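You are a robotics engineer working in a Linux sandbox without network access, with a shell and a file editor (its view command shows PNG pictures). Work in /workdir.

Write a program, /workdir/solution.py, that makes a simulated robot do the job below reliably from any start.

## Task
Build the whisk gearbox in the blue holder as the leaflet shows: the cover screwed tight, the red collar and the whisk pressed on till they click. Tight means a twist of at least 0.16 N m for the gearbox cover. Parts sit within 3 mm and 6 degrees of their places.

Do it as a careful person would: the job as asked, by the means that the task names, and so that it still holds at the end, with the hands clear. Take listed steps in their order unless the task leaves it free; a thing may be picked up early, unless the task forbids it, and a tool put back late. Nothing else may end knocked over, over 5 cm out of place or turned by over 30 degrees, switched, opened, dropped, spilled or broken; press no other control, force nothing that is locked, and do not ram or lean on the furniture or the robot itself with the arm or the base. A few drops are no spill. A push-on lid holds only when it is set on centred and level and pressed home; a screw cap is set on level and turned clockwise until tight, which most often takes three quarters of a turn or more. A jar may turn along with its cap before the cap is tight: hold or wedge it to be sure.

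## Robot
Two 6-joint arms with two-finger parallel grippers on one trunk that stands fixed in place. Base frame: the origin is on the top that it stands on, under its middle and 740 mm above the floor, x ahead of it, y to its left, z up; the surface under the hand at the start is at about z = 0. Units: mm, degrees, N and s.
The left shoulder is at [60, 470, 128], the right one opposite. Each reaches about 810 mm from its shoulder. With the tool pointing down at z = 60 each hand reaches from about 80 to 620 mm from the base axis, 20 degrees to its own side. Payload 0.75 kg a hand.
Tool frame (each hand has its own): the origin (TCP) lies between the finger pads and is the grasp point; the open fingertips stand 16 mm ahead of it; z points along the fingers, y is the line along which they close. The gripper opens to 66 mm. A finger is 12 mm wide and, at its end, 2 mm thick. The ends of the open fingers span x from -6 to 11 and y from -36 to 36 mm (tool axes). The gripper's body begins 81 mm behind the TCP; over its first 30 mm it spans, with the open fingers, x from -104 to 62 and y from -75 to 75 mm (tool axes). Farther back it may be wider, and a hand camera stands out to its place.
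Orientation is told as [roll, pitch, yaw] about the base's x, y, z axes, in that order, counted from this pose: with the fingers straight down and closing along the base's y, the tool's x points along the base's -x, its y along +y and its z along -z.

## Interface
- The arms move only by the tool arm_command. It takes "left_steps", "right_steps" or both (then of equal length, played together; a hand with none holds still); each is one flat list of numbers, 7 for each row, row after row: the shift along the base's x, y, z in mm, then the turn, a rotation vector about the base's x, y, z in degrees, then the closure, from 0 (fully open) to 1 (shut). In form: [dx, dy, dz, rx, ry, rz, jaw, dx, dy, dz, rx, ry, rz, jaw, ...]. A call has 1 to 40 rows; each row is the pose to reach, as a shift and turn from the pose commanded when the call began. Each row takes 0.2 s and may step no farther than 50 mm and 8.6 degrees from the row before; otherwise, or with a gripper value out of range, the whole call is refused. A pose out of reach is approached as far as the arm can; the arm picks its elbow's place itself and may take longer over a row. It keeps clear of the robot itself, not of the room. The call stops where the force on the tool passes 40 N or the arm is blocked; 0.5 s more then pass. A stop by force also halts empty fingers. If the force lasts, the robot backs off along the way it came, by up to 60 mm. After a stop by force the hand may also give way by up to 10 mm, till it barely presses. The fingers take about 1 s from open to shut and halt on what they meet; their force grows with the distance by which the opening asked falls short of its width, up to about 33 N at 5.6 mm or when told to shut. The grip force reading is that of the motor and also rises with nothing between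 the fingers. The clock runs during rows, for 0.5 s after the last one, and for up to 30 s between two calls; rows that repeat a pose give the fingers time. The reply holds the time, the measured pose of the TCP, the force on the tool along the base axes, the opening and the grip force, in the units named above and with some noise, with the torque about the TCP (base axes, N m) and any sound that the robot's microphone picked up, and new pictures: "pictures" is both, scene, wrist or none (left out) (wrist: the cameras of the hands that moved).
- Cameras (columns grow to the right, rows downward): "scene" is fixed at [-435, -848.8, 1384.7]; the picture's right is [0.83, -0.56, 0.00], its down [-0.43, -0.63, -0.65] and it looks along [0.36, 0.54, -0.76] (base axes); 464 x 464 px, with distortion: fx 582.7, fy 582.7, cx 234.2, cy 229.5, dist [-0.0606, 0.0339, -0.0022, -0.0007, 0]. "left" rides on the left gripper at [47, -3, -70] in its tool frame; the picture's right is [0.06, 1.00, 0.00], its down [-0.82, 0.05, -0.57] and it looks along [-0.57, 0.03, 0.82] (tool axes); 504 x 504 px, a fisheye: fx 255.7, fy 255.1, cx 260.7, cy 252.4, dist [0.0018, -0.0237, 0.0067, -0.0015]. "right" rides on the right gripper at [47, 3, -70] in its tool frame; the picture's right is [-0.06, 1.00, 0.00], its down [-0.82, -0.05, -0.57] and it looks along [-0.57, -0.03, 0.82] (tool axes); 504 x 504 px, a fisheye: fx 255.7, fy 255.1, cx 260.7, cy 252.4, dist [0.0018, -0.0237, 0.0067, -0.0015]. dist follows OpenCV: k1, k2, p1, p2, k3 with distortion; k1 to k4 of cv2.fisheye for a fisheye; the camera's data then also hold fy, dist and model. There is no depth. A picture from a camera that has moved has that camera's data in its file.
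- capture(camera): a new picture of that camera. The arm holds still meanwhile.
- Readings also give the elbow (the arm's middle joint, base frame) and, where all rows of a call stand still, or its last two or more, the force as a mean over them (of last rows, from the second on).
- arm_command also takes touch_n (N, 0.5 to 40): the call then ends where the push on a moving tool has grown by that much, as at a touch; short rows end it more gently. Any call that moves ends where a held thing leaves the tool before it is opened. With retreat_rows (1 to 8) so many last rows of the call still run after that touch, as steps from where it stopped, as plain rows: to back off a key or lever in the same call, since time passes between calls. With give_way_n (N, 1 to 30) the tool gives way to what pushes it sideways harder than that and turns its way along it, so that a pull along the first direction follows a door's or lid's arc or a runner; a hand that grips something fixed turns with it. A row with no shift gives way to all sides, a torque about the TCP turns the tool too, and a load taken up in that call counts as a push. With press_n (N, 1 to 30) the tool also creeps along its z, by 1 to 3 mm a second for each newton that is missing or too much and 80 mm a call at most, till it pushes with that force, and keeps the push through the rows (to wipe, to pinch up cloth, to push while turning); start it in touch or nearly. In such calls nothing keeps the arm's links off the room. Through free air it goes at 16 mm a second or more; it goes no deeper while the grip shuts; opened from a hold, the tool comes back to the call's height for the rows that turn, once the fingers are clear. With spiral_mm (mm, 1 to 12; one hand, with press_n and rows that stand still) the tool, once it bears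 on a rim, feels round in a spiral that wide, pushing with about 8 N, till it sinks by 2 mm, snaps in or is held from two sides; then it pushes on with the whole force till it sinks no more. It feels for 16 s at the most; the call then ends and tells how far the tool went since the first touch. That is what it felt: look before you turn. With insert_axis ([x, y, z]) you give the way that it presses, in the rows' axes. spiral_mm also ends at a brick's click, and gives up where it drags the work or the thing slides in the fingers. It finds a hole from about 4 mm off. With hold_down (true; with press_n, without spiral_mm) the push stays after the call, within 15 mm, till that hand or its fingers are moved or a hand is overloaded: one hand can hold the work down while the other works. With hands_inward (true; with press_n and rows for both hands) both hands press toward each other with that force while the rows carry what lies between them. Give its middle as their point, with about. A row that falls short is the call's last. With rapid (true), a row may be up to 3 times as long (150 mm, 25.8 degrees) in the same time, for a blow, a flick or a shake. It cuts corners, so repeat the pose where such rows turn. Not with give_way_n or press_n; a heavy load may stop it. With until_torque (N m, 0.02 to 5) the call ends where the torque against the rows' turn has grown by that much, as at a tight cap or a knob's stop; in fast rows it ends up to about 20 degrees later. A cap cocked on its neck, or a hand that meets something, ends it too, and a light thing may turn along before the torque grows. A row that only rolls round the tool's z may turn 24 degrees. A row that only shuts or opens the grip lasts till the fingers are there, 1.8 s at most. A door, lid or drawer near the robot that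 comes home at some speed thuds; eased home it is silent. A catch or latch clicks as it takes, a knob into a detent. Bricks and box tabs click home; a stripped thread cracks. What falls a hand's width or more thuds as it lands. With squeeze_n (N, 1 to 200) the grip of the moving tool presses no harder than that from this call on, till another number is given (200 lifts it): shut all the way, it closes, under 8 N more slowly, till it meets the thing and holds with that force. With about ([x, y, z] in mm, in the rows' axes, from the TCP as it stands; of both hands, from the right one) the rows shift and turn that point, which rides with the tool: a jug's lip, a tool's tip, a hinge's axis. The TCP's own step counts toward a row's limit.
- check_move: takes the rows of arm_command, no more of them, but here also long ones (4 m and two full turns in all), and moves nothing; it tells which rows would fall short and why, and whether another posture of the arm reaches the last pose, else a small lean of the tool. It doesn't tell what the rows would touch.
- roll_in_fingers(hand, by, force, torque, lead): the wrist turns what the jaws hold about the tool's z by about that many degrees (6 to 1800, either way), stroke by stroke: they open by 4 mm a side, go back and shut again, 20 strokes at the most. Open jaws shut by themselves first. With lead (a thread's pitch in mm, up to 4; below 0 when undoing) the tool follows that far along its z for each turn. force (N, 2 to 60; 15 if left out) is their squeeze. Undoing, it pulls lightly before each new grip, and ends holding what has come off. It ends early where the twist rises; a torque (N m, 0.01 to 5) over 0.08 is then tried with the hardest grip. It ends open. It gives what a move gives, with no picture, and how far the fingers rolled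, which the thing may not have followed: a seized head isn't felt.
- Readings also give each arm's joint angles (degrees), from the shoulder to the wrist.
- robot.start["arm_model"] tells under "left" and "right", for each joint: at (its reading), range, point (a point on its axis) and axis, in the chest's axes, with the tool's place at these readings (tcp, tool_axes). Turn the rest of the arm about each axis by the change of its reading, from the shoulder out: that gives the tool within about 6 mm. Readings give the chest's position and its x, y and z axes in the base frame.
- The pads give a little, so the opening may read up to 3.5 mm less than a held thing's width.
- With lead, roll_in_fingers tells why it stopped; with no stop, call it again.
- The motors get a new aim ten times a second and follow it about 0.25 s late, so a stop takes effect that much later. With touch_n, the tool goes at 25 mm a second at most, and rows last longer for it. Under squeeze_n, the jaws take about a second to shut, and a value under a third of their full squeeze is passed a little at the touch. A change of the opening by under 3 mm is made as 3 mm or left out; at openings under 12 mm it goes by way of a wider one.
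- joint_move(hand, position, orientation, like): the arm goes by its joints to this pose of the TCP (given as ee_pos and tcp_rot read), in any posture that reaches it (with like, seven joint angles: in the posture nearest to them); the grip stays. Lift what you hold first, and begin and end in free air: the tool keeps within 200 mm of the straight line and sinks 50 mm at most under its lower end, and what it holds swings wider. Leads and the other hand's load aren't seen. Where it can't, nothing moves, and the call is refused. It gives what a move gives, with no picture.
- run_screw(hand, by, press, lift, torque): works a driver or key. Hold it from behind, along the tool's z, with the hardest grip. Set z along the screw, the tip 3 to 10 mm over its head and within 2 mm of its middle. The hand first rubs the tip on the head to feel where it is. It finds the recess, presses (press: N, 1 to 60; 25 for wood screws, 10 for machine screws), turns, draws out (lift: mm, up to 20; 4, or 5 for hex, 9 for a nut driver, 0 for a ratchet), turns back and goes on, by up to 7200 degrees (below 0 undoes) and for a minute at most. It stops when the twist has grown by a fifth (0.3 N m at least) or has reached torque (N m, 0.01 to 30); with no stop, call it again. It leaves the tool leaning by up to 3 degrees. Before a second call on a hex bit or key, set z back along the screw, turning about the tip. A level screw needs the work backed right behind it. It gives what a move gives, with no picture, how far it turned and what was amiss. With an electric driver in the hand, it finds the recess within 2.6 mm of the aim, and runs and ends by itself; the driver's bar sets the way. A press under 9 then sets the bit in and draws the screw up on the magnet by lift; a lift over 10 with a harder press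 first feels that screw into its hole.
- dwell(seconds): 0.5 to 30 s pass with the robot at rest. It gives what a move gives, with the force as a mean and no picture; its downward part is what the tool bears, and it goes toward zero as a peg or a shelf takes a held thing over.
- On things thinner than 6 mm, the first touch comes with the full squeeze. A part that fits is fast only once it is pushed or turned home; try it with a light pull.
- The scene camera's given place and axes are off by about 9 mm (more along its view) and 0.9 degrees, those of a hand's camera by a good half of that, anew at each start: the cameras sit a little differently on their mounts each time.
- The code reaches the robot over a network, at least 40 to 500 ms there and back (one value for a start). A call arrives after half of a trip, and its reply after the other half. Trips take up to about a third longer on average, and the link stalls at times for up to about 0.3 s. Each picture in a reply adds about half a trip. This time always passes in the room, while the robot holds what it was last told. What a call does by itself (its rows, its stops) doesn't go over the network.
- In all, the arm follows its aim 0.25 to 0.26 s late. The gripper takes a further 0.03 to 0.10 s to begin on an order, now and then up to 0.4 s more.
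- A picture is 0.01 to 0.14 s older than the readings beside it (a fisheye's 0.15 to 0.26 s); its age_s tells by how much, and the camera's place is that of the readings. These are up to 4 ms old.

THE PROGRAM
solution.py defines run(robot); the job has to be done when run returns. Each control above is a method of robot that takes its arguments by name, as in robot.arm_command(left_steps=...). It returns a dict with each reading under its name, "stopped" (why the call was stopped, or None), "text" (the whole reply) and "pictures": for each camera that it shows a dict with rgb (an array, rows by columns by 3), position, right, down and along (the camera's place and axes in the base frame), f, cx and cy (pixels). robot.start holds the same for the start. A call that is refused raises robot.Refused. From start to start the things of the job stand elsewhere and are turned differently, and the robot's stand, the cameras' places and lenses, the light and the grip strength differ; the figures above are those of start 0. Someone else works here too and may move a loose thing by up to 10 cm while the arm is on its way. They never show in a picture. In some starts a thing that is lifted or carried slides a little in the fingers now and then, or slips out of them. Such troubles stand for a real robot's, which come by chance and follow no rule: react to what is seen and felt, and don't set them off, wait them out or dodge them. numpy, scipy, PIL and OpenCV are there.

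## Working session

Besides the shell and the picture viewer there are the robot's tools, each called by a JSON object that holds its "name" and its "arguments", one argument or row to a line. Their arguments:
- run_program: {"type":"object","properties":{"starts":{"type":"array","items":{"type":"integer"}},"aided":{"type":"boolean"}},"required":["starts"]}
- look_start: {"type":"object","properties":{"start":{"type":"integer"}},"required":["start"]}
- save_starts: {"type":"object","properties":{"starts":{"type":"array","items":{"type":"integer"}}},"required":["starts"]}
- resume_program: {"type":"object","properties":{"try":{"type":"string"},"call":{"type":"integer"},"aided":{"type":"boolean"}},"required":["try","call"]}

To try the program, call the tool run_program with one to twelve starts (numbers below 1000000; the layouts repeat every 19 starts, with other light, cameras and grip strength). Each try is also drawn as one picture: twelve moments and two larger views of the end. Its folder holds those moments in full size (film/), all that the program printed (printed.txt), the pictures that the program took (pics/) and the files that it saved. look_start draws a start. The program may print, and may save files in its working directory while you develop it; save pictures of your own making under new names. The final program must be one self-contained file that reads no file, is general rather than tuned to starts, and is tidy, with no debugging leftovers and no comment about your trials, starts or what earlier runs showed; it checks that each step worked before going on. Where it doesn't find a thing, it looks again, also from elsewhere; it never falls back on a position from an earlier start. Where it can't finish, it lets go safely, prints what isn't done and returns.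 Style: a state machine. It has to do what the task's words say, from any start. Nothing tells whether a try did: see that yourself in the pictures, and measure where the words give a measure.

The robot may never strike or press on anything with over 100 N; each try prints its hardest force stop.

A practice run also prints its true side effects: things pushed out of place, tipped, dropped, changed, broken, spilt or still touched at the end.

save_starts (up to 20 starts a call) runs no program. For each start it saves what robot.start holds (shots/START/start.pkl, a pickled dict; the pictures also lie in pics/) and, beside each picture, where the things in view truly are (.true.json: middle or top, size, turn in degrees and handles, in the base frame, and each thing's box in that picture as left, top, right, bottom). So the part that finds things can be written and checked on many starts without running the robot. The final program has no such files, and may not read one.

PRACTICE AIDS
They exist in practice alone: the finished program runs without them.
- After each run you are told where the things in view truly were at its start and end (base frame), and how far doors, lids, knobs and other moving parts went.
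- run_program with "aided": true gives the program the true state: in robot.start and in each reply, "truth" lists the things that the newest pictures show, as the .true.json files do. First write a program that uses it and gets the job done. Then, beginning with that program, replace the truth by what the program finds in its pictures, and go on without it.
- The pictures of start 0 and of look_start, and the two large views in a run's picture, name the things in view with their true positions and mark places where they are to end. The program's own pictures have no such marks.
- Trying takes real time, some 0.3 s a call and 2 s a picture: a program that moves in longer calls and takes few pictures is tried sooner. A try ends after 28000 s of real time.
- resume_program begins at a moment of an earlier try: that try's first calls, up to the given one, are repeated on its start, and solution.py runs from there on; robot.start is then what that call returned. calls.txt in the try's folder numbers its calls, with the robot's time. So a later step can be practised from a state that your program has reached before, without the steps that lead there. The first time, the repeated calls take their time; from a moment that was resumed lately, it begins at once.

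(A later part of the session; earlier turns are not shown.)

View /workdir/v/m_scene_0.png

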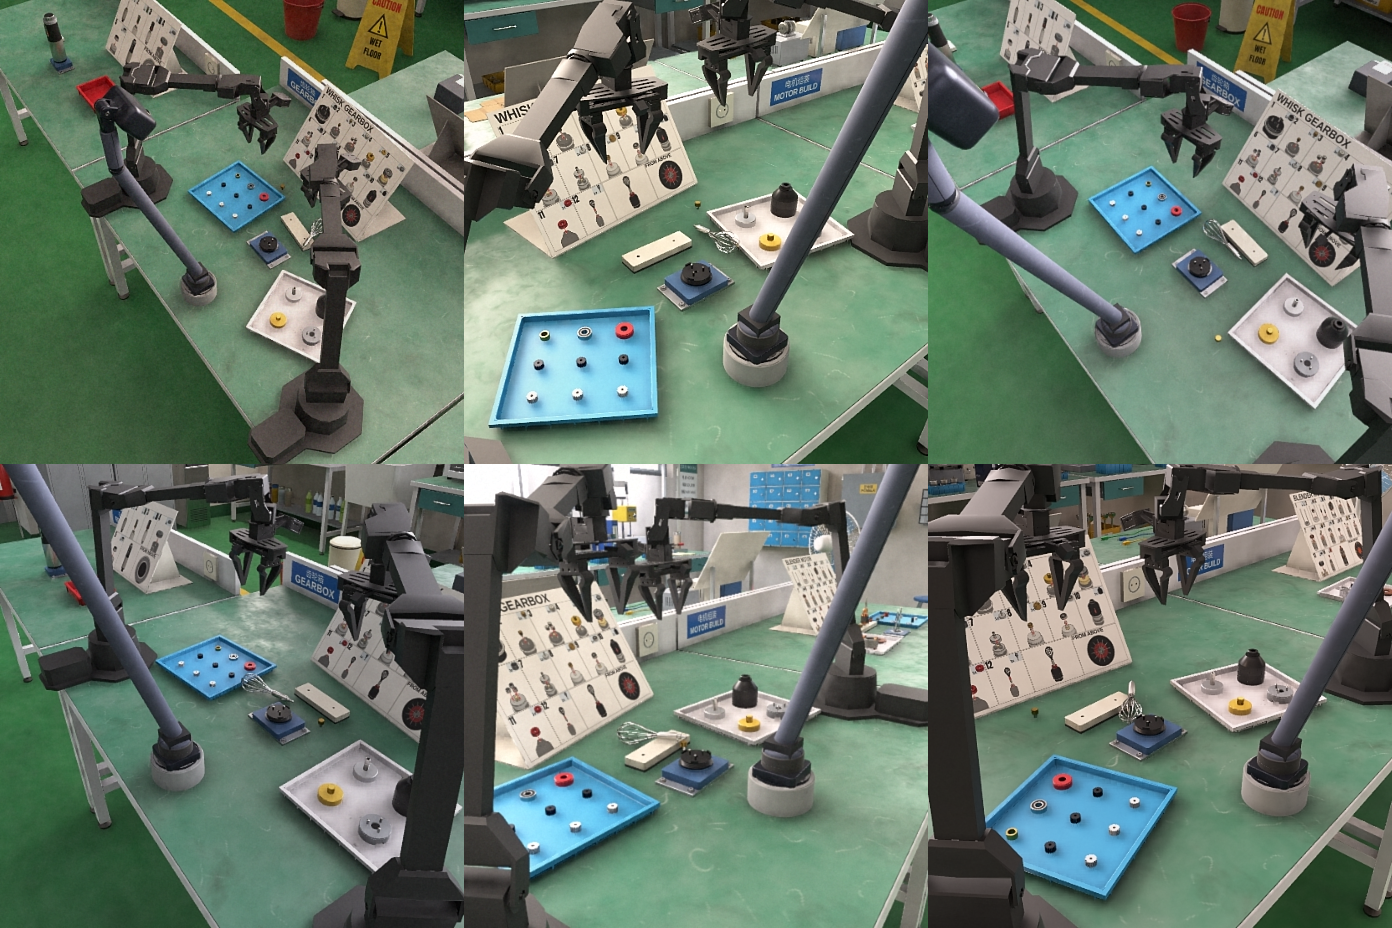

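View /workdir/v/a.png

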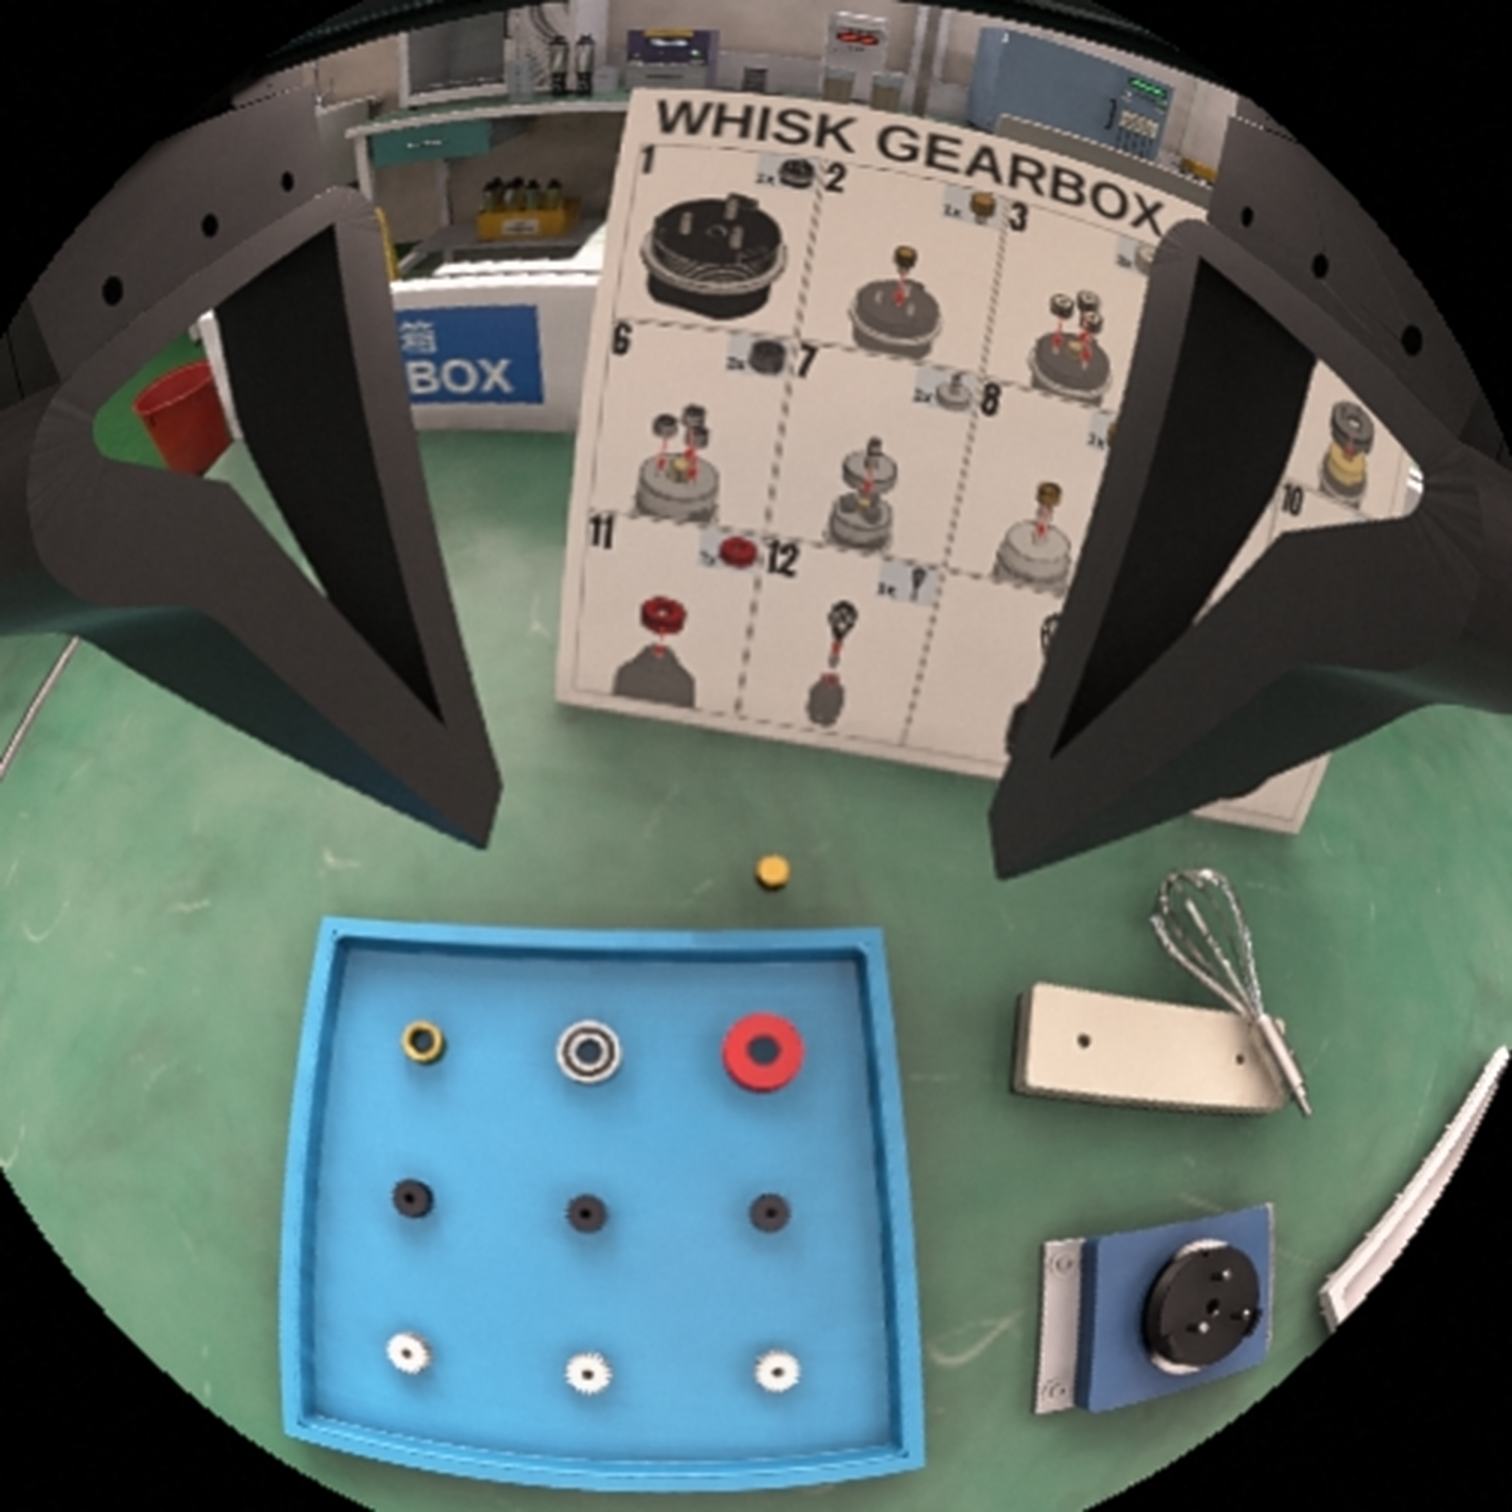

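View /workdir/v/m_left_0.png

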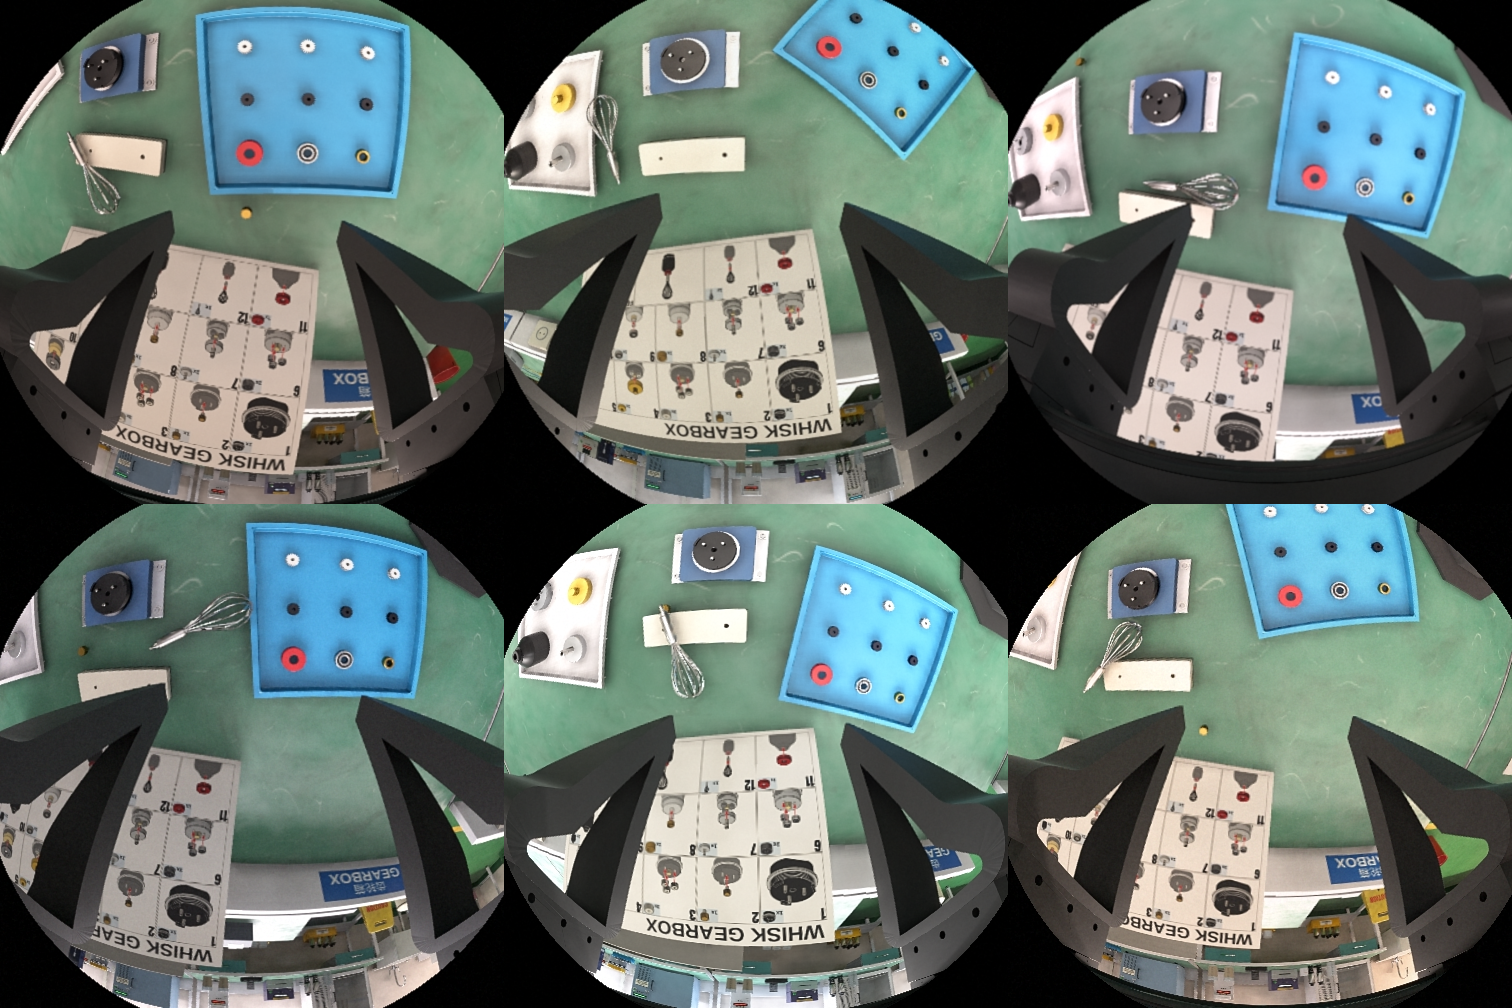

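View /workdir/v/m_right_0.png

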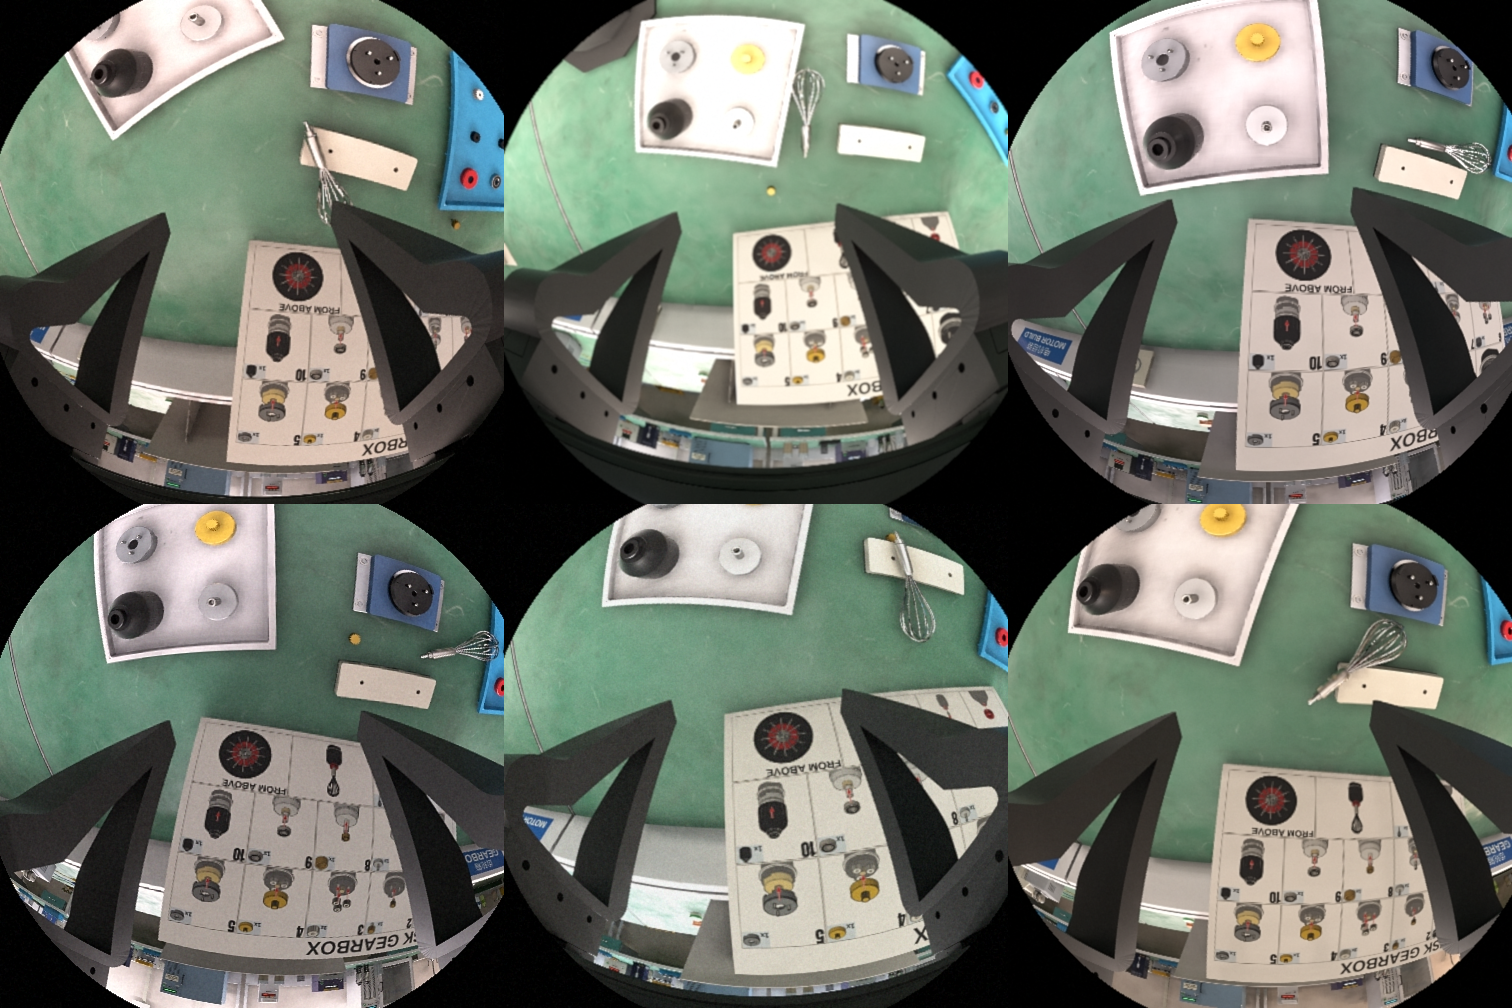

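```bash
cd /workdir; python3 -c "
import json,pickle
for i in range(19):
    T={}
    for c in ['scene','left','right']:
        for t in json.load(open(f'shots/{i}/pics/000_{c}.true.json'))['things']:
            T.setdefault(t['name'],{})[tuple(t['centre'])]=t
    s=pickle.load(open(f'shots/{i}/start.pkl','rb'))
    print(i,s['left_ee_pos'],s['right_ee_pos'],s['chest position'],s['chest axes'][0], s['pictures']['scene']['position'])
    print('   ',' | '.join(f\"{n.split()[-1] if 'gear' not in n.split()[-1] else n.split()[0]} {[int(v) for v in list(d.values())[0]['centre']]} y{int(list(d.values())[0]['yaw'])} t{list(d.values())[0]['tilt']}\" for n,d in T.items() if 'planet' not in n and 'bush' not in n and 'bearing' not in n))
"
```

```text
0 [353.1, 222.9, 226.2] [338.8, -96.3, 225.1] [0.0, 0.2, 128.0] [1.0, 0.0004, 0.0] [-435.  -848.8 1384.7]
    pinion [438, 190, 9] y21 t0 | yellow [124, -207, 17] y-64 t0 | deck [168, -297, 17] y-64 t0 | spindle [210, -165, 24] y-64 t0 | cover [254, -255, 38] y-64 t0 | collar [363, 189, 9] y-83 t0 | whisk [388, -29, 23] y-51 t94 | tray [294, 246, 8] y-83 t0
1 [285.4, 41.0, 272.1] [285.7, -207.3, 310.3] [0.1, 0.2, 127.9] [1.0, 0.0004, 0.0] [-397.7  420.6  630.8]
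    pinion [413, -211, 9] y154 t0 | yellow [208, -237, 17] y-101 t0 | deck [189, -335, 17] y-101 t0 | spindle [301, -255, 24] y-101 t0 | cover [282, -353, 38] y-101 t0 | collar [177, 128, 9] y-123 t0 | whisk [291, -158, 15] y-104 t81 | base [200, -40, 26] y-90 t0
2 [320.8, 145.7, 225.4] [362.8, -205.8, 226.3] [0.0, 0.0, 128.0] [1.0, 0.0004, 0.0] [-165.1 -362.1  877. ]
    pinion [162, -147, 9] y-139 t0 | yellow [258, -210, 17] y-85 t0 | deck [266, -310, 17] y-85 t0 | spindle [352, -202, 24] y-85 t0 | cover [361, -302, 38] y-85 t0 | collar [332, 194, 9] y-92 t0 | whisk [358, 39, 15] y-91 t81 | tray [307, -256, 8] y-85 t0
3 [303.4, 180.6, 254.9] [324.1, -138.4, 253.4] [-0.0, 0.0, 128.1] [1.0, 0.0, 0.0] [-264.3 -598.1  619.6]
    pinion [322, -48, 9] y-71 t0 | yellow [194, -212, 17] y-87 t0 | deck [199, -312, 17] y-87 t0 | spindle [289, -207, 24] y-87 t0 | cover [294, -307, 38] y-87 t0 | collar [332, 234, 9] y-83 t0 | whisk [299, 115, 15] y-125 t81 | tray [262, 290, 8] y-83 t0
4 [278.0, 76.9, 277.1] [367.3, -198.0, 226.2] [-0.0, 0.1, 127.9] [1.0, 0.0, 0.0] [-277.6  631.7  420.1]
    pinion [225, -57, 9] y141 t0 | yellow [171, -210, 17] y-100 t0 | deck [153, -308, 17] y-100 t0 | spindle [264, -226, 24] y-100 t0 | cover [247, -325, 38] y-100 t0 | collar [307, 157, 9] y-98 t0 | whisk [284, -37, 24] y18 t94 | leaflet [520, -33, 133] y-81 t0
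5 [310.7, 168.1, 275.6] [323.8, -139.2, 225.6] [-0.0, -0.1, 127.8] [1.0, 0.0, 0.0] [-333.4  642.4  553.4]
    pinion [461, 98, 9] y29 t0 | yellow [188, -182, 17] y-109 t0 | deck [156, -276, 17] y-109 t0 | spindle [278, -212, 24] y-109 t0 | cover [246, -307, 38] y-109 t0 | collar [258, 201, 9] y-72 t0 | whisk [347, -44, 24] y61 t95 | base [250, 10, 26] y-90 t0
6 [302.2, 183.4, 268.8] [344.9, -77.0, 225.1] [0.0, 0.1, 127.9] [1.0, 0.0004, 0.0] [-380.4  342.   684.1]
    pinion [377, 267, 9] y56 t0 | yellow [188, -247, 17] y-82 t0 | deck [201, -346, 17] y-82 t0 | spindle [282, -234, 24] y-82 t0 | cover [296, -333, 38] y-82 t0 | collar [293, 182, 9] y-79 t0 | whisk [175, -121, 15] y-132 t81 | block [325, -40, 9] y-90 t0
7 [304.1, 180.5, 249.0] [332.6, -115.5, 225.2] [-0.2, 0.0, 128.0] [1.0, 0.0004, 0.0] [-340.9  397.1  618.9]
    pinion [298, 62, 9] y93 t0 | yellow [225, -177, 17] y-126 t0 | deck [166, -257, 17] y-126 t0 | spindle [302, -233, 24] y-126 t0 | cover [243, -313, 38] y-126 t0 | collar [372, 170, 9] y-90 t0 | whisk [126, 12, 15] y158 t81 | tray [310, 235, 8] y-90 t0
8 [347.1, 60.4, 224.2] [311.5, -279.3, 308.5] [0.1, 0.1, 128.1] [1.0, 0.0004, 0.0] [-82.1  48.3 995.4]
    pinion [123, -81, 9] y138 t0 | yellow [267, -314, 17] y-79 t0 | deck [286, -412, 17] y-79 t0 | spindle [361, -297, 24] y-79 t0 | cover [379, -395, 38] y-79 t0 | collar [335, 110, 9] y-92 t0 | whisk [21, -205, 15] y-168 t81 | tray [275, 178, 8] y-92 t0
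9 [340.0, 243.0, 271.8] [336.2, -105.7, 225.3] [0.1, -0.2, 128.2] [1.0, 0.0004, 0.0] [ 36.1 192.4 990.4]
    pinion [157, 64, 9] y10 t0 | yellow [159, -164, 17] y-112 t0 | deck [122, -257, 17] y-112 t0 | spindle [247, -199, 24] y-112 t0 | cover [210, -292, 38] y-112 t0 | collar [359, 201, 9] y-105 t0 | whisk [401, 27, 23] y-23 t93 | block [348, 20, 9] y-84 t0
10 [364.0, 204.0, 226.1] [329.9, -123.2, 255.1] [-0.1, 0.1, 127.9] [1.0, 0.0004, 0.0] [-197.9  391.4  777.6]
    pinion [450, 160, 9] y-124 t0 | yellow [243, -200, 17] y-84 t0 | deck [252, -300, 17] y-84 t0 | spindle [337, -191, 24] y-84 t0 | cover [347, -290, 38] y-84 t0 | collar [377, 210, 9] y-82 t0 | whisk [405, 2, 24] y-40 t93 | tray [306, 266, 8] y-82 t0
11 [297.4, 190.5, 274.7] [326.8, -131.2, 225.3] [0.2, -0.0, 127.7] [1.0, 0.0, 0.0] [-163.8   30.3 1345.6]
    pinion [108, -7, 9] y-52 t0 | yellow [259, -161, 17] y-91 t0 | deck [257, -261, 17] y-91 t0 | spindle [354, -163, 24] y-91 t0 | cover [352, -263, 38] y-91 t0 | collar [346, 193, 9] y-91 t0 | whisk [331, -32, 77] y-97 t0 | tray [303, -212, 8] y-91 t0
12 [270.4, 228.7, 312.6] [347.0, -62.6, 224.7] [-0.1, 0.0, 128.0] [1.0, 0.0004, 0.0] [-15.5 913.  379.5]
    pinion [425, 264, 9] y-111 t0 | yellow [241, -157, 17] y-100 t0 | deck [224, -256, 17] y-100 t0 | spindle [335, -173, 24] y-100 t0 | cover [318, -272, 38] y-100 t0 | collar [343, 258, 9] y-82 t0 | whisk [359, 43, 23] y156 t93 | block [398, 52, 9] y-94 t0
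13 [365.1, 201.8, 225.2] [338.5, -97.4, 224.6] [-0.0, -0.2, 128.0] [1.0, 0.0004, 0.0] [-335.3  638.9  494.8]
    pinion [444, -14, 9] y-167 t0 | yellow [148, -212, 17] y-70 t0 | deck [182, -306, 17] y-70 t0 | spindle [238, -180, 24] y-70 t0 | cover [271, -274, 38] y-70 t0 | collar [264, 195, 9] y-109 t0 | whisk [425, -173, 15] y38 t81 | block [375, 10, 9] y-90 t0
14 [327.9, 128.6, 225.3] [406.7, -283.0, 226.3] [-0.0, -0.1, 128.0] [1.0, 0.0, 0.0] [-331.9  513.7  491.5]
    pinion [179, 13, 15] y147 t0 | yellow [229, -245, 17] y-90 t0 | deck [228, -345, 17] y-90 t0 | spindle [324, -246, 24] y-90 t0 | cover [324, -346, 38] y-90 t0 | collar [315, 101, 9] y-108 t0 | whisk [341, -44, 23] y51 t92 | tray [277, 182, 8] y-108 t0
15 [278.8, 71.3, 272.1] [310.3, -168.6, 294.0] [0.2, -0.1, 128.0] [1.0, 0.0, 0.0] [178.8 772.3 622.6]
    pinion [143, -38, 9] y72 t0 | yellow [227, -241, 17] y-98 t0 | deck [213, -340, 17] y-98 t0 | spindle [321, -254, 24] y-98 t0 | cover [307, -353, 38] y-98 t0 | collar [261, 159, 9] y-80 t0 | whisk [346, -93, 26] y8 t97 | base [200, -40, 26] y-90 t0
16 [348.3, 51.5, 224.6] [337.2, -246.2, 253.2] [-0.1, -0.1, 128.1] [1.0, 0.0, 0.0] [-375.6  551.9  311.5]
    pinion [361, 7, 9] y-162 t0 | yellow [210, -307, 17] y-74 t0 | deck [238, -403, 17] y-74 t0 | spindle [301, -281, 24] y-74 t0 | cover [329, -377, 38] y-74 t0 | collar [272, 113, 9] y-99 t0 | whisk [346, -132, 24] y138 t94 | block [375, -90, 9] y-90 t0
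17 [267.6, 321.5, 348.5] [395.4, -469.3, 203.5] [-0.0, 0.0, 128.1] [1.0, 0.0, 0.0] [-332.9 -496.1  931.6]
    pinion [-4, 233, 9] y-126 t0 | yellow [156, -49, 17] y-90 t0 | deck [156, -149, 17] y-90 t0 | spindle [251, -48, 24] y-90 t0 | cover [252, -148, 38] y-90 t0 | collar [335, 282, 9] y-90 t0 | whisk [317, 74, 15] y-8 t81 | tray [274, 348, 8] y-90 t0
18 [361.4, 207.7, 225.5] [336.6, -105.6, 224.7] [-0.1, -0.0, 128.1] [1.0, 0.0004, 0.0] [-868.  -822.2 1130.7]
    pinion [311, 58, 9] y28 t0 | yellow [114, -176, 17] y-103 t0 | deck [92, -274, 17] y-103 t0 | spindle [207, -197, 24] y-103 t0 | cover [185, -295, 38] y-103 t0 | collar [273, 167, 9] y-84 t0 | whisk [211, -14, 15] y-179 t81 | leaflet [484, 25, 133] y-103 t0
```

```bash
cd /workdir; python3 -c "
import json,pickle
seen={}
for i in range(19):
    for c in ['scene','left','right']:
        for t in json.load(open(f'shots/{i}/pics/000_{c}.true.json'))['things']:
            seen.setdefault(t['name'],{})[i]={k:v for k,v in t.items() if k not in('box','name')}
for n,d in seen.items():
    print(n,len(d))
    if len(d)<19 or 'whisk' in n or 'pinion' in n:
        for i,v in d.items(): print('   ',i,list(v.values()))
"
```

```text
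brass pinion 19
    0 [[438.0, 190.0, 9.0], [12.0, 12.0, 18.0], 21.0, 0, [0.0, 18.0]]
    1 [[413.0, -211.0, 9.0], [12.0, 12.0, 18.0], 154.0, 0, [0.0, 18.0]]
    2 [[162.0, -147.0, 9.0], [12.0, 12.0, 18.0], -139.0, 0, [0.0, 18.0]]
    3 [[322.0, -48.0, 9.0], [12.0, 12.0, 18.0], -71.0, 0, [0.0, 18.0]]
    4 [[225.0, -57.0, 9.0], [12.0, 12.0, 18.0], 141.0, 0, [0.0, 18.0]]
    5 [[461.0, 98.0, 9.0], [12.0, 12.0, 18.0], 29.0, 0, [0.0, 18.0]]
    6 [[377.0, 267.0, 9.0], [12.0, 12.0, 18.0], 56.0, 0, [0.0, 18.0]]
    7 [[298.0, 62.0, 9.0], [12.0, 12.0, 18.0], 93.0, 0, [0.0, 18.0]]
    8 [[123.0, -81.0, 9.0], [12.0, 12.0, 18.0], 138.0, 0, [0.0, 18.0]]
    9 [[157.0, 64.0, 9.0], [12.0, 12.0, 18.0], 10.0, 0, [0.0, 18.0]]
    10 [[450.0, 160.0, 9.0], [12.0, 12.0, 18.0], -124.0, 0, [0.0, 18.0]]
    11 [[108.0, -7.0, 9.0], [12.0, 12.0, 18.0], -52.0, 0, [0.0, 18.0]]
    12 [[425.0, 264.0, 9.0], [12.0, 12.0, 18.0], -111.0, 0, [0.0, 18.0]]
    13 [[444.0, -14.0, 9.0], [12.0, 12.0, 18.0], -167.0, 0, [0.0, 18.0]]
    14 [[179.0, 13.0, 15.0], [12.0, 12.0, 18.0], 147.0, 0, [6.0, 24.0]]
    15 [[143.0, -38.0, 9.0], [12.0, 12.0, 18.0], 72.0, 0, [0.0, 18.0]]
    16 [[361.0, 7.0, 9.0], [12.0, 12.0, 18.0], -162.0, 0, [0.0, 18.0]]
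    17 [[-4.0, 233.0, 9.0], [12.0, 12.0, 18.0], -126.0, 0, [0.0, 18.0]]
    18 [[311.0, 58.0, 9.0], [12.0, 12.0, 18.0], 28.0, 0, [0.0, 18.0]]
yellow bell gear 19
pin deck 19
spindle gear 19
brass bush 19
spindle bearing 19
white planet gear 19
black planet gear 19
gearbox cover 19
nose collar 19
wire whisk 19
    0 [[388.0, -29.0, 23.0], [43.0, 43.0, 139.0], -51.0, 94, [-8.0, 55.0]]
    1 [[291.0, -158.0, 15.0], [43.0, 43.0, 139.0], -104.0, 81, [-25.0, 56.0]]
    2 [[358.0, 39.0, 15.0], [43.0, 43.0, 139.0], -91.0, 81, [-17.0, 48.0]]
    3 [[299.0, 115.0, 15.0], [43.0, 43.0, 139.0], -125.0, 81, [-22.0, 51.0]]
    4 [[284.0, -37.0, 24.0], [43.0, 43.0, 139.0], 18.0, 94, [-2.0, 50.0]]
    5 [[347.0, -44.0, 24.0], [43.0, 43.0, 139.0], 61.0, 95, [-8.0, 56.0]]
    6 [[175.0, -121.0, 15.0], [43.0, 43.0, 139.0], -132.0, 81, [-25.0, 56.0]]
    7 [[126.0, 12.0, 15.0], [43.0, 43.0, 139.0], 158.0, 81, [-22.0, 51.0]]
    8 [[21.0, -205.0, 15.0], [43.0, 43.0, 139.0], -168.0, 81, [-23.0, 54.0]]
    9 [[401.0, 27.0, 23.0], [43.0, 43.0, 139.0], -23.0, 93, [-2.0, 48.0]]
    10 [[405.0, 2.0, 24.0], [43.0, 43.0, 139.0], -40.0, 93, [-2.0, 50.0]]
    11 [[331.0, -32.0, 77.0], [43.0, 43.0, 139.0], -97.0, 0, [7.0, 146.0]]
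    12 [[359.0, 43.0, 23.0], [43.0, 43.0, 139.0], 156.0, 93, [-6.0, 53.0]]
    13 [[425.0, -173.0, 15.0], [43.0, 43.0, 139.0], 38.0, 81, [-23.0, 54.0]]
    14 [[341.0, -44.0, 23.0], [43.0, 43.0, 139.0], 51.0, 92, [-1.0, 48.0]]
    15 [[346.0, -93.0, 26.0], [43.0, 43.0, 139.0], 8.0, 97, [-4.0, 56.0]]
    16 [[346.0, -132.0, 24.0], [43.0, 43.0, 139.0], 138.0, 94, [-2.0, 50.0]]
    17 [[317.0, 74.0, 15.0], [43.0, 43.0, 139.0], -8.0, 81, [-25.0, 56.0]]
    18 [[211.0, -14.0, 15.0], [43.0, 43.0, 139.0], -179.0, 81, [-22.0, 51.0]]
blue gear tray 7
    0 [[294.0, 246.0, 8.0], [220.0, 210.0, 16.0], -83.0, 0, [0.0, 16.0]]
    3 [[262.0, 290.0, 8.0], [220.0, 210.0, 16.0], -83.0, 0, [0.0, 16.0]]
    7 [[310.0, 235.0, 8.0], [220.0, 210.0, 16.0], -90.0, 0, [0.0, 16.0]]
    8 [[275.0, 178.0, 8.0], [220.0, 210.0, 16.0], -92.0, 0, [0.0, 16.0]]
    10 [[306.0, 266.0, 8.0], [220.0, 210.0, 16.0], -82.0, 0, [0.0, 16.0]]
    14 [[277.0, 182.0, 8.0], [220.0, 210.0, 16.0], -108.0, 0, [0.0, 16.0]]
    17 [[274.0, 348.0, 8.0], [220.0, 210.0, 16.0], -90.0, 0, [0.0, 16.0]]
gear base 3
    1 [[200.0, -40.0, 26.0], [58.0, 58.0, 40.0], -90.0, 0, [6.0, 46.0]]
    5 [[250.0, 10.0, 26.0], [58.0, 58.0, 40.0], -90.0, 0, [6.0, 46.0]]
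    15 [[200.0, -40.0, 26.0], [58.0, 58.0, 40.0], -90.0, 0, [6.0, 46.0]]
white gear tray 2
    2 [[307.0, -256.0, 8.0], [220.0, 210.0, 16.0], -85.0, 0, [0.0, 16.0]]
    11 [[303.0, -212.0, 8.0], [220.0, 210.0, 16.0], -91.0, 0, [0.0, 16.0]]
leaflet 2
    4 [[520.0, -33.0, 133.0], [420.0, 193.0, 265.0], -81.0, 0, [0.0, 265.0]]
    18 [[484.0, 25.0, 133.0], [420.0, 193.0, 265.0], -103.0, 0, [0.0, 265.0]]
whisk block 5
    6 [[325.0, -40.0, 9.0], [140.0, 44.0, 18.0], -90.0, 0, [0.0, 18.0]]
    9 [[348.0, 20.0, 9.0], [140.0, 44.0, 18.0], -84.0, 0, [0.0, 18.0]]
    12 [[398.0, 52.0, 9.0], [140.0, 44.0, 18.0], -94.0, 0, [0.0, 18.0]]
    13 [[375.0, 10.0, 9.0], [140.0, 44.0, 18.0], -90.0, 0, [0.0, 18.0]]
    16 [[375.0, -90.0, 9.0], [140.0, 44.0, 18.0], -90.0, 0, [0.0, 18.0]]
```

{"name": "look_start", "arguments": {
  "start": 11
}}

```text
clock: 0.0
left_ee_pos: [297.4, 190.5, 274.7]
left_tcp_rot: [0.6, 0.6, -0.2]
left_force: [-0.3, -0.2, 0.0]
left_wrist_torque: [-0.06, 0.02, 0.0]
left_opening: 66.0
left_finger_force: 0.1
left_joint angles: [49.6, 2.7, 0.0, 77.8, 0.1, 100.3, 49.4]
left_elbow: [108.0, 414.3, 425.0]
right_ee_pos: [326.8, -131.2, 225.3]
right_tcp_rot: [-0.7, 0.6, 0.4]
right_force: [-0.3, 0.1, -0.8]
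right_wrist_torque: [-0.02, -0.03, -0.04]
right_opening: 66.0
right_finger_force: 0.1
right_joint angles: [51.8, 15.0, 0.0, 70.7, 0.1, 95.3, 51.4]
right_elbow: [144.0, -363.9, 402.1]
chest position: [0.2, -0.0, 127.7]
chest axes: [[1.0, 0.0, 0.0], [0.0, 1.0, 0.0], [0.0, 0.0, 1.0]]
pictures: runs/002_start11/pics/000_scene.png, runs/002_start11/pics/000_right.png, runs/002_start11/pics/000_left.png
```

View /workdir/runs/002_start11/pics/000_right.png

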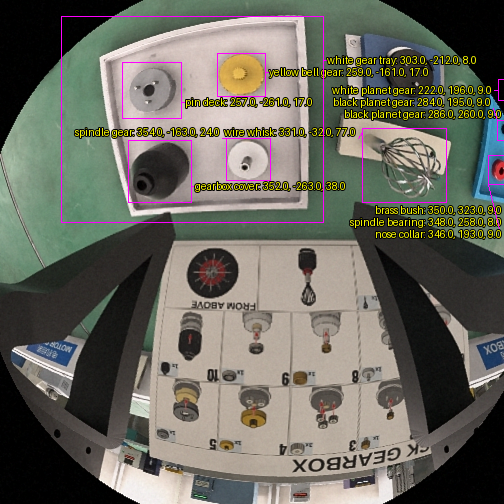

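```bash
cd /workdir; python3 -c "
from PIL import Image
ims=[Image.open(f'shots/{i}/pics/000_scene.png') for i in [8,9,11,14,17,18]]
w,h=ims[0].size
M=Image.new('RGB',(w*3,h*2))
for j,im in enumerate(ims): M.paste(im,((j%3)*w,(j//3)*h))
M.save('v/a.png')
"; ls runs/*
```

```text
pics
```

View /workdir/v/a.png

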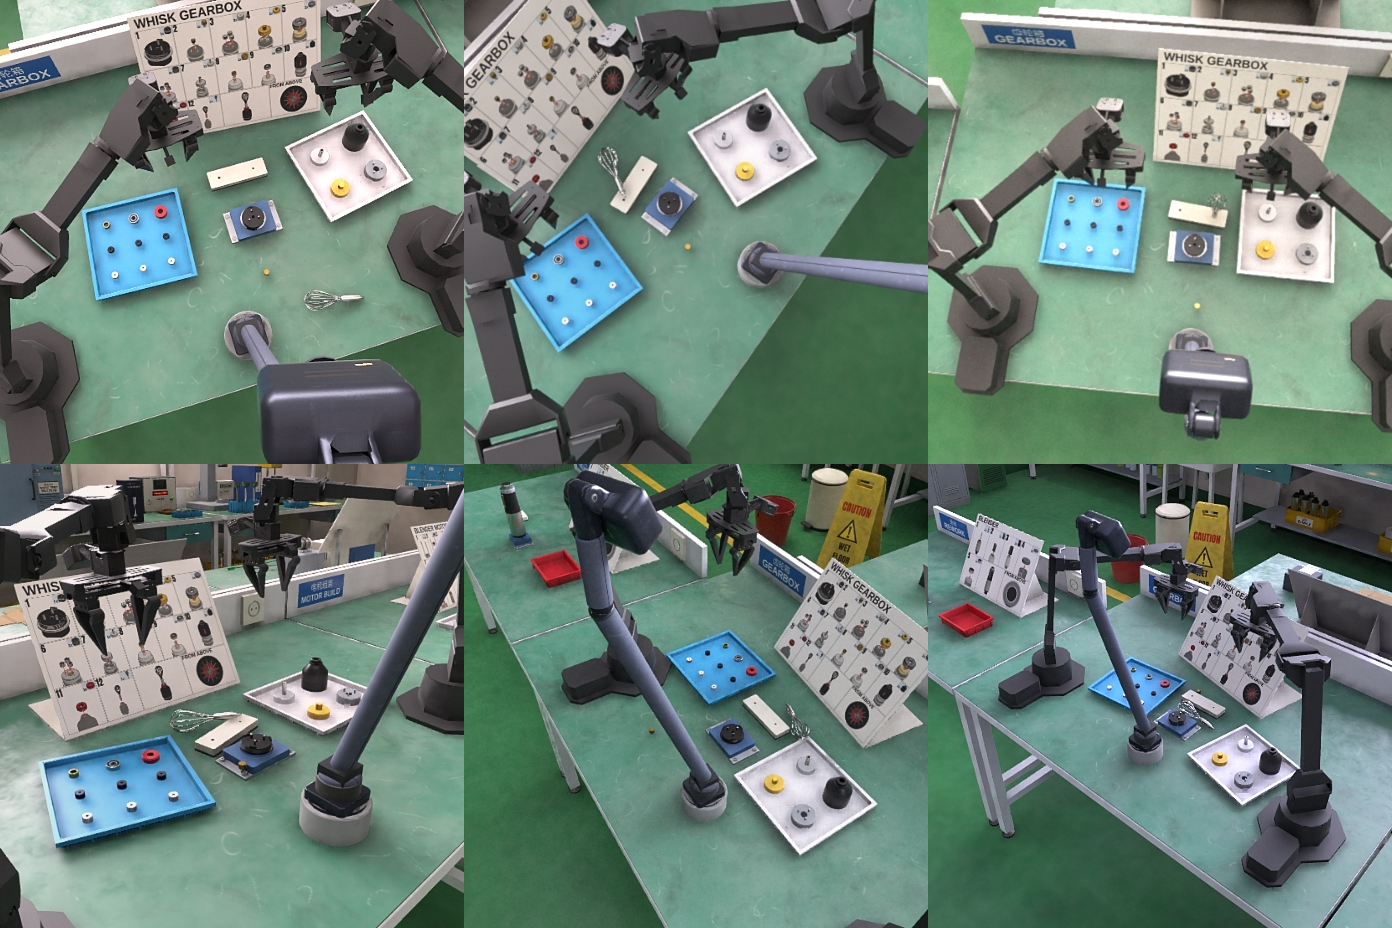

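```bash
cd /workdir; mkdir -p dev; cat > dev/base.py <<'EOF'
import numpy as np, cv2, pickle, os, time
from scipy.spatial.transform import Rotation as Rot
DOWN = np.diag([-1.0, 1.0, -1.0])
def rpy(r): return Rot.from_euler('xyz', r, degrees=True).as_matrix() @ DOWN
def rv(v): return Rot.from_rotvec(v, degrees=True).as_matrix()
def vr(R): return Rot.from_matrix(R).as_rotvec(degrees=True)
class Dev:
    def __init__(s, robot):
        s.r = robot; s.last = robot.start; s.log = []
        s.cmd = {h: (np.array(s.last[h+'_ee_pos']), rpy(s.last[h+'_tcp_rot'])) for h in ('left', 'right')}
        s.jaw = {'left': 0.0, 'right': 0.0}
    def pose(s, h): return np.array(s.last[h+'_ee_pos']), rpy(s.last[h+'_tcp_rot'])
    def rec(s, tag, o):
        s.last = o; s.log.append((tag, o)); return o
    def move(s, h, p, R=None, jaw=None, step=30, hold=0, **kw):
        p0, R0 = s.cmd[h]; R = R0 if R is None else R
        if jaw is not None: s.jaw[h] = jaw
        d = np.array(p, float) - p0; w = vr(R @ R0.T)
        n = int(max(1, np.ceil(np.linalg.norm(d)/step), np.ceil(np.linalg.norm(w)/7)))
        rows = [list(d*k/n)+list(w*k/n)+[s.jaw[h]] for k in range(1, n+1)]
        rows += [rows[-1]]*hold
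        o = s.rec('move', s.r.arm_command(**{h+'_steps': [float(v) for r in rows for v in r]}, **kw))
        s.cmd[h] = (np.array(p, float), R)
        q, Q = s.pose(h)
        print(h, 'to', np.round(p, 1), 'err', np.round(q-p, 1), np.round(vr(Q@R.T), 1), 'F', o[h+'_force'], o['stopped'])
        return o
    def cap(s, c, tag=''):
        o = s.r.capture(camera=c); s.log.append(('cap '+tag, o)); return o
    def save(s): pickle.dump(s.log, open('log.pkl', 'wb'))
EOF
cat > dev/e1.py <<'EOF'
def run(robot):
    print(os.getcwd(), [m for m in dir(robot) if not m.startswith('_')])
    d = Dev(robot)
    print(robot.start.keys())
    d.move('right', [300, -300, 250], rpy([0, 0, 0]))
    for z, x in ((215, 440), (140, 400), (75, 365)):
        for y in (110, 10):
            d.move('left', [x - y*0.158, y, z], rpy([0, -25, 9]))
            o = d.cap('left')
    print(o.keys()); print(o['text'])
    d.move('left', [300, 100, 200], rpy([0, 0, 0]))
    o = d.move('left', [300, 300, 250], rpy([0, 0, 0]))
    print(o.keys()); print(o['text'])
    for z, x in ((215, 440), (140, 400), (75, 365)):
        for y in (-190, -90):
            d.move('right', [x - y*0.158, y, z], rpy([0, -25, 9]))
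            o = d.cap('right')
    d.save()
EOF
cat dev/base.py dev/e1.py > solution.py
```

```text
(no output)
```

{"name": "run_program", "arguments": {
  "starts": [4],
  "aided": true
}}

```text
start 4: the program ran to its end; ended at 28 s after 27 calls; force stops 0; side effects: none; picture: runs/003_start4/film.png
truly, at the start (base frame, mm): brass pinion middle [225.0, -57.0, 9.0], turned 141.0 degrees; yellow bell gear middle [171.0, -210.0, 17.0], turned -100.0 degrees; pin deck middle [153.0, -308.0, 17.0], turned -100.0 degrees; spindle gear middle [264.0, -226.0, 24.0], turned -100.0 degrees; brass bush middle [325.0, 286.0, 9.0], turned -98.0 degrees; spindle bearing middle [316.0, 221.0, 8.0], turned -98.0 degrees; white planet gear middle [202.0, 302.0, 9.0], turned -98.0 degrees; black planet gear middle [263.0, 294.0, 9.0], turned -98.0 degrees; white planet gear middle [193.0, 238.0, 9.0], turned -98.0 degrees; black planet gear middle [254.0, 230.0, 9.0], turned -98.0 degrees; white planet gear middle [184.0, 174.0, 9.0], turned -98.0 degrees; black planet gear middle [246.0, 165.0, 9.0], turned -98.0 degrees; gearbox cover middle [247.0, -325.0, 38.0], turned -100.0 degrees; nose collar middle [307.0, 157.0, 9.0], turned -98.0 degrees; wire whisk middle [284.0, -37.0, 24.0], turned 18.0 degrees; leaflet middle [520.0, -33.0, 133.0], turned -81.0 degrees
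truly, at the end (base frame, mm): brass pinion middle [225.0, -57.0, 9.0], turned 141.0 degrees; yellow bell gear middle [171.0, -210.0, 17.0], turned -100.0 degrees; pin deck middle [153.0, -308.0, 17.0], turned -100.0 degrees; spindle gear middle [264.0, -226.0, 24.0], turned -100.0 degrees; brass bush middle [325.0, 286.0, 9.0], turned -98.0 degrees; spindle bearing middle [316.0, 221.0, 8.0], turned -98.0 degrees; white planet gear middle [202.0, 302.0, 9.0], turned -98.0 degrees; black planet gear middle [263.0, 294.0, 9.0], turned -98.0 degrees; white planet gear middle [193.0, 238.0, 9.0], turned -98.0 degrees; black planet gear middle [254.0, 230.0, 9.0], turned -98.0 degrees; white planet gear middle [184.0, 174.0, 9.0], turned -98.0 degrees; black planet gear middle [246.0, 165.0, 9.0], turned -98.0 degrees; gearbox cover middle [247.0, -325.0, 38.0], turned -100.0 degrees; nose collar middle [307.0, 157.0, 9.0], turned -98.0 degrees; wire whisk middle [284.0, -37.0, 24.0], turned 18.0 degrees; leaflet middle [520.0, -33.0, 133.0], turned -81.0 degrees
, 2.9] None
left to [422.6 110.  215. ] err [-2.8  0.1  0.1] [ 0.1  0.4 -0.7] F [3.6, -4.5, 3.0] None
left to [438.4  10.  215. ] err [-2.7 13.8 -2. ] [ 0.1  0.2 -0.7] F [-2.3, 4.9, -0.6] None
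left to [382.6 110.  140. ] err [-4.7 12.  -7.5] [ 0.8  0.7 -0.7] F [5.0, -9.8, -0.4] None
left to [398.4  10.  140. ] err [-4.7 16.   0.1] [ 0.3 -0.1 -0.5] F [-4.6, 11.4, -3.7] None
left to [347.6 110.   75. ] err [-3.9 13.5 -4.7] [ 0.8  0.5 -0.6] F [3.8, -9.1, -2.1] None
left to [363.4  10.   75. ] err [-4.5 17.9 -1.3] [ 0.  -0.1 -0.4] F [-3.6, 8.9, -0.4] None
dict_keys(['stopped', 'text', 'taken', 'truth', 'pictures'])
taken
left to [300 100 200] err [-3.5 11.9 -9. ] [ 0.6  0.2 -0.2] F [3.3, -5.3, -1.5] None
left to [300 300 250] err [-0.4 11.7  2.3] [-0.5  0.1 -0.1] F [5.2, -3.8, 2.7] None
dict_keys(['stopped', 'text', 'clock', 'left_ee_pos', 'left_tcp_rot', 'left_force', 'left_wrist_torque', 'left_opening', 'left_finger_force', 'left_joint angles', 'left_elbow', 'right_ee_pos', 'right_tcp_rot', 'right_force', 'right_wrist_torque', 'right_opening', 'right_finger_force', 'right_joint angles', 'right_elbow', "left joints allow a turn about the tool's z of", 'chest position', 'chest axes', 'truth', 'pictures'])
clock: 16.7
left_ee_pos: [299.6, 311.7, 252.3]
left_tcp_rot: [-0.5, 0.1, -0.1]
left_force: [5.2, -3.8, 2.7]
left_wrist_torque: [-0.08, -0.2, 0.04]
left_opening: 66.0
left_finger_force: 0.0
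left_joint angles: [33.1, -13.6, 0.0, 100.1, 0.5, 93.3, 33.0]
left_elbow: [49.0, 477.0, 433.9]
right_ee_pos: [302.1, -297.9, 252.6]
right_tcp_rot: [0.0, 0.2, 0.0]
right_force: [3.8, 2.4, 0.8]
right_wrist_torque: [0.04, -0.04, -0.02]
right_opening: 66.0
right_finger_force: 0.0
right_joint angles: [35.3, -11.6, 0.0, 98.1, 0.1, 93.7, 35.2]
right_elbow: [58.9, -471.1, 433.9]
left joints allow a turn about the tool's z of: [200.0, -140.0]
chest position: [-0.0, 0.1, 127.9]
chest axes: [[1.0, 0.0, 0.0], [0.0, 1.0, 0.0], [0.0, 0.0, 1.0]]
right to [ 470. -190.  215.] err [-2.  -1.5 -1.5] [-0.   0.7  0. ] F [-6.4, -6.3, -2.3] None
right to [454.2 -90.  215. ] err [-2.7 -0.9 -2.2] [-0.   0.3  0.7] F [-6.8, -8.6, -4.8] None
right to [ 430. -190.  140.] err [-0.   0.4 -6.4] [-0.4  0.9  0.2] F [6.9, 7.4, 0.3] None
right to [414.2 -90.  140. ] err [-2.9 -2.6 -2.1] [-0.   0.2  0.6] F [-5.8, -6.9, -2.2] None
right to [ 395. -190.   75.] err [-1.6 -1.5 -5.5] [-0.6  0.7  0.3] F [6.1, 7.4, -0.9] None
right to [379.2 -90.   75. ] err [-4.4 -3.4 -0.1] [-0.   0.   0.6] F [-3.4, -6.5, -0.4] None
```

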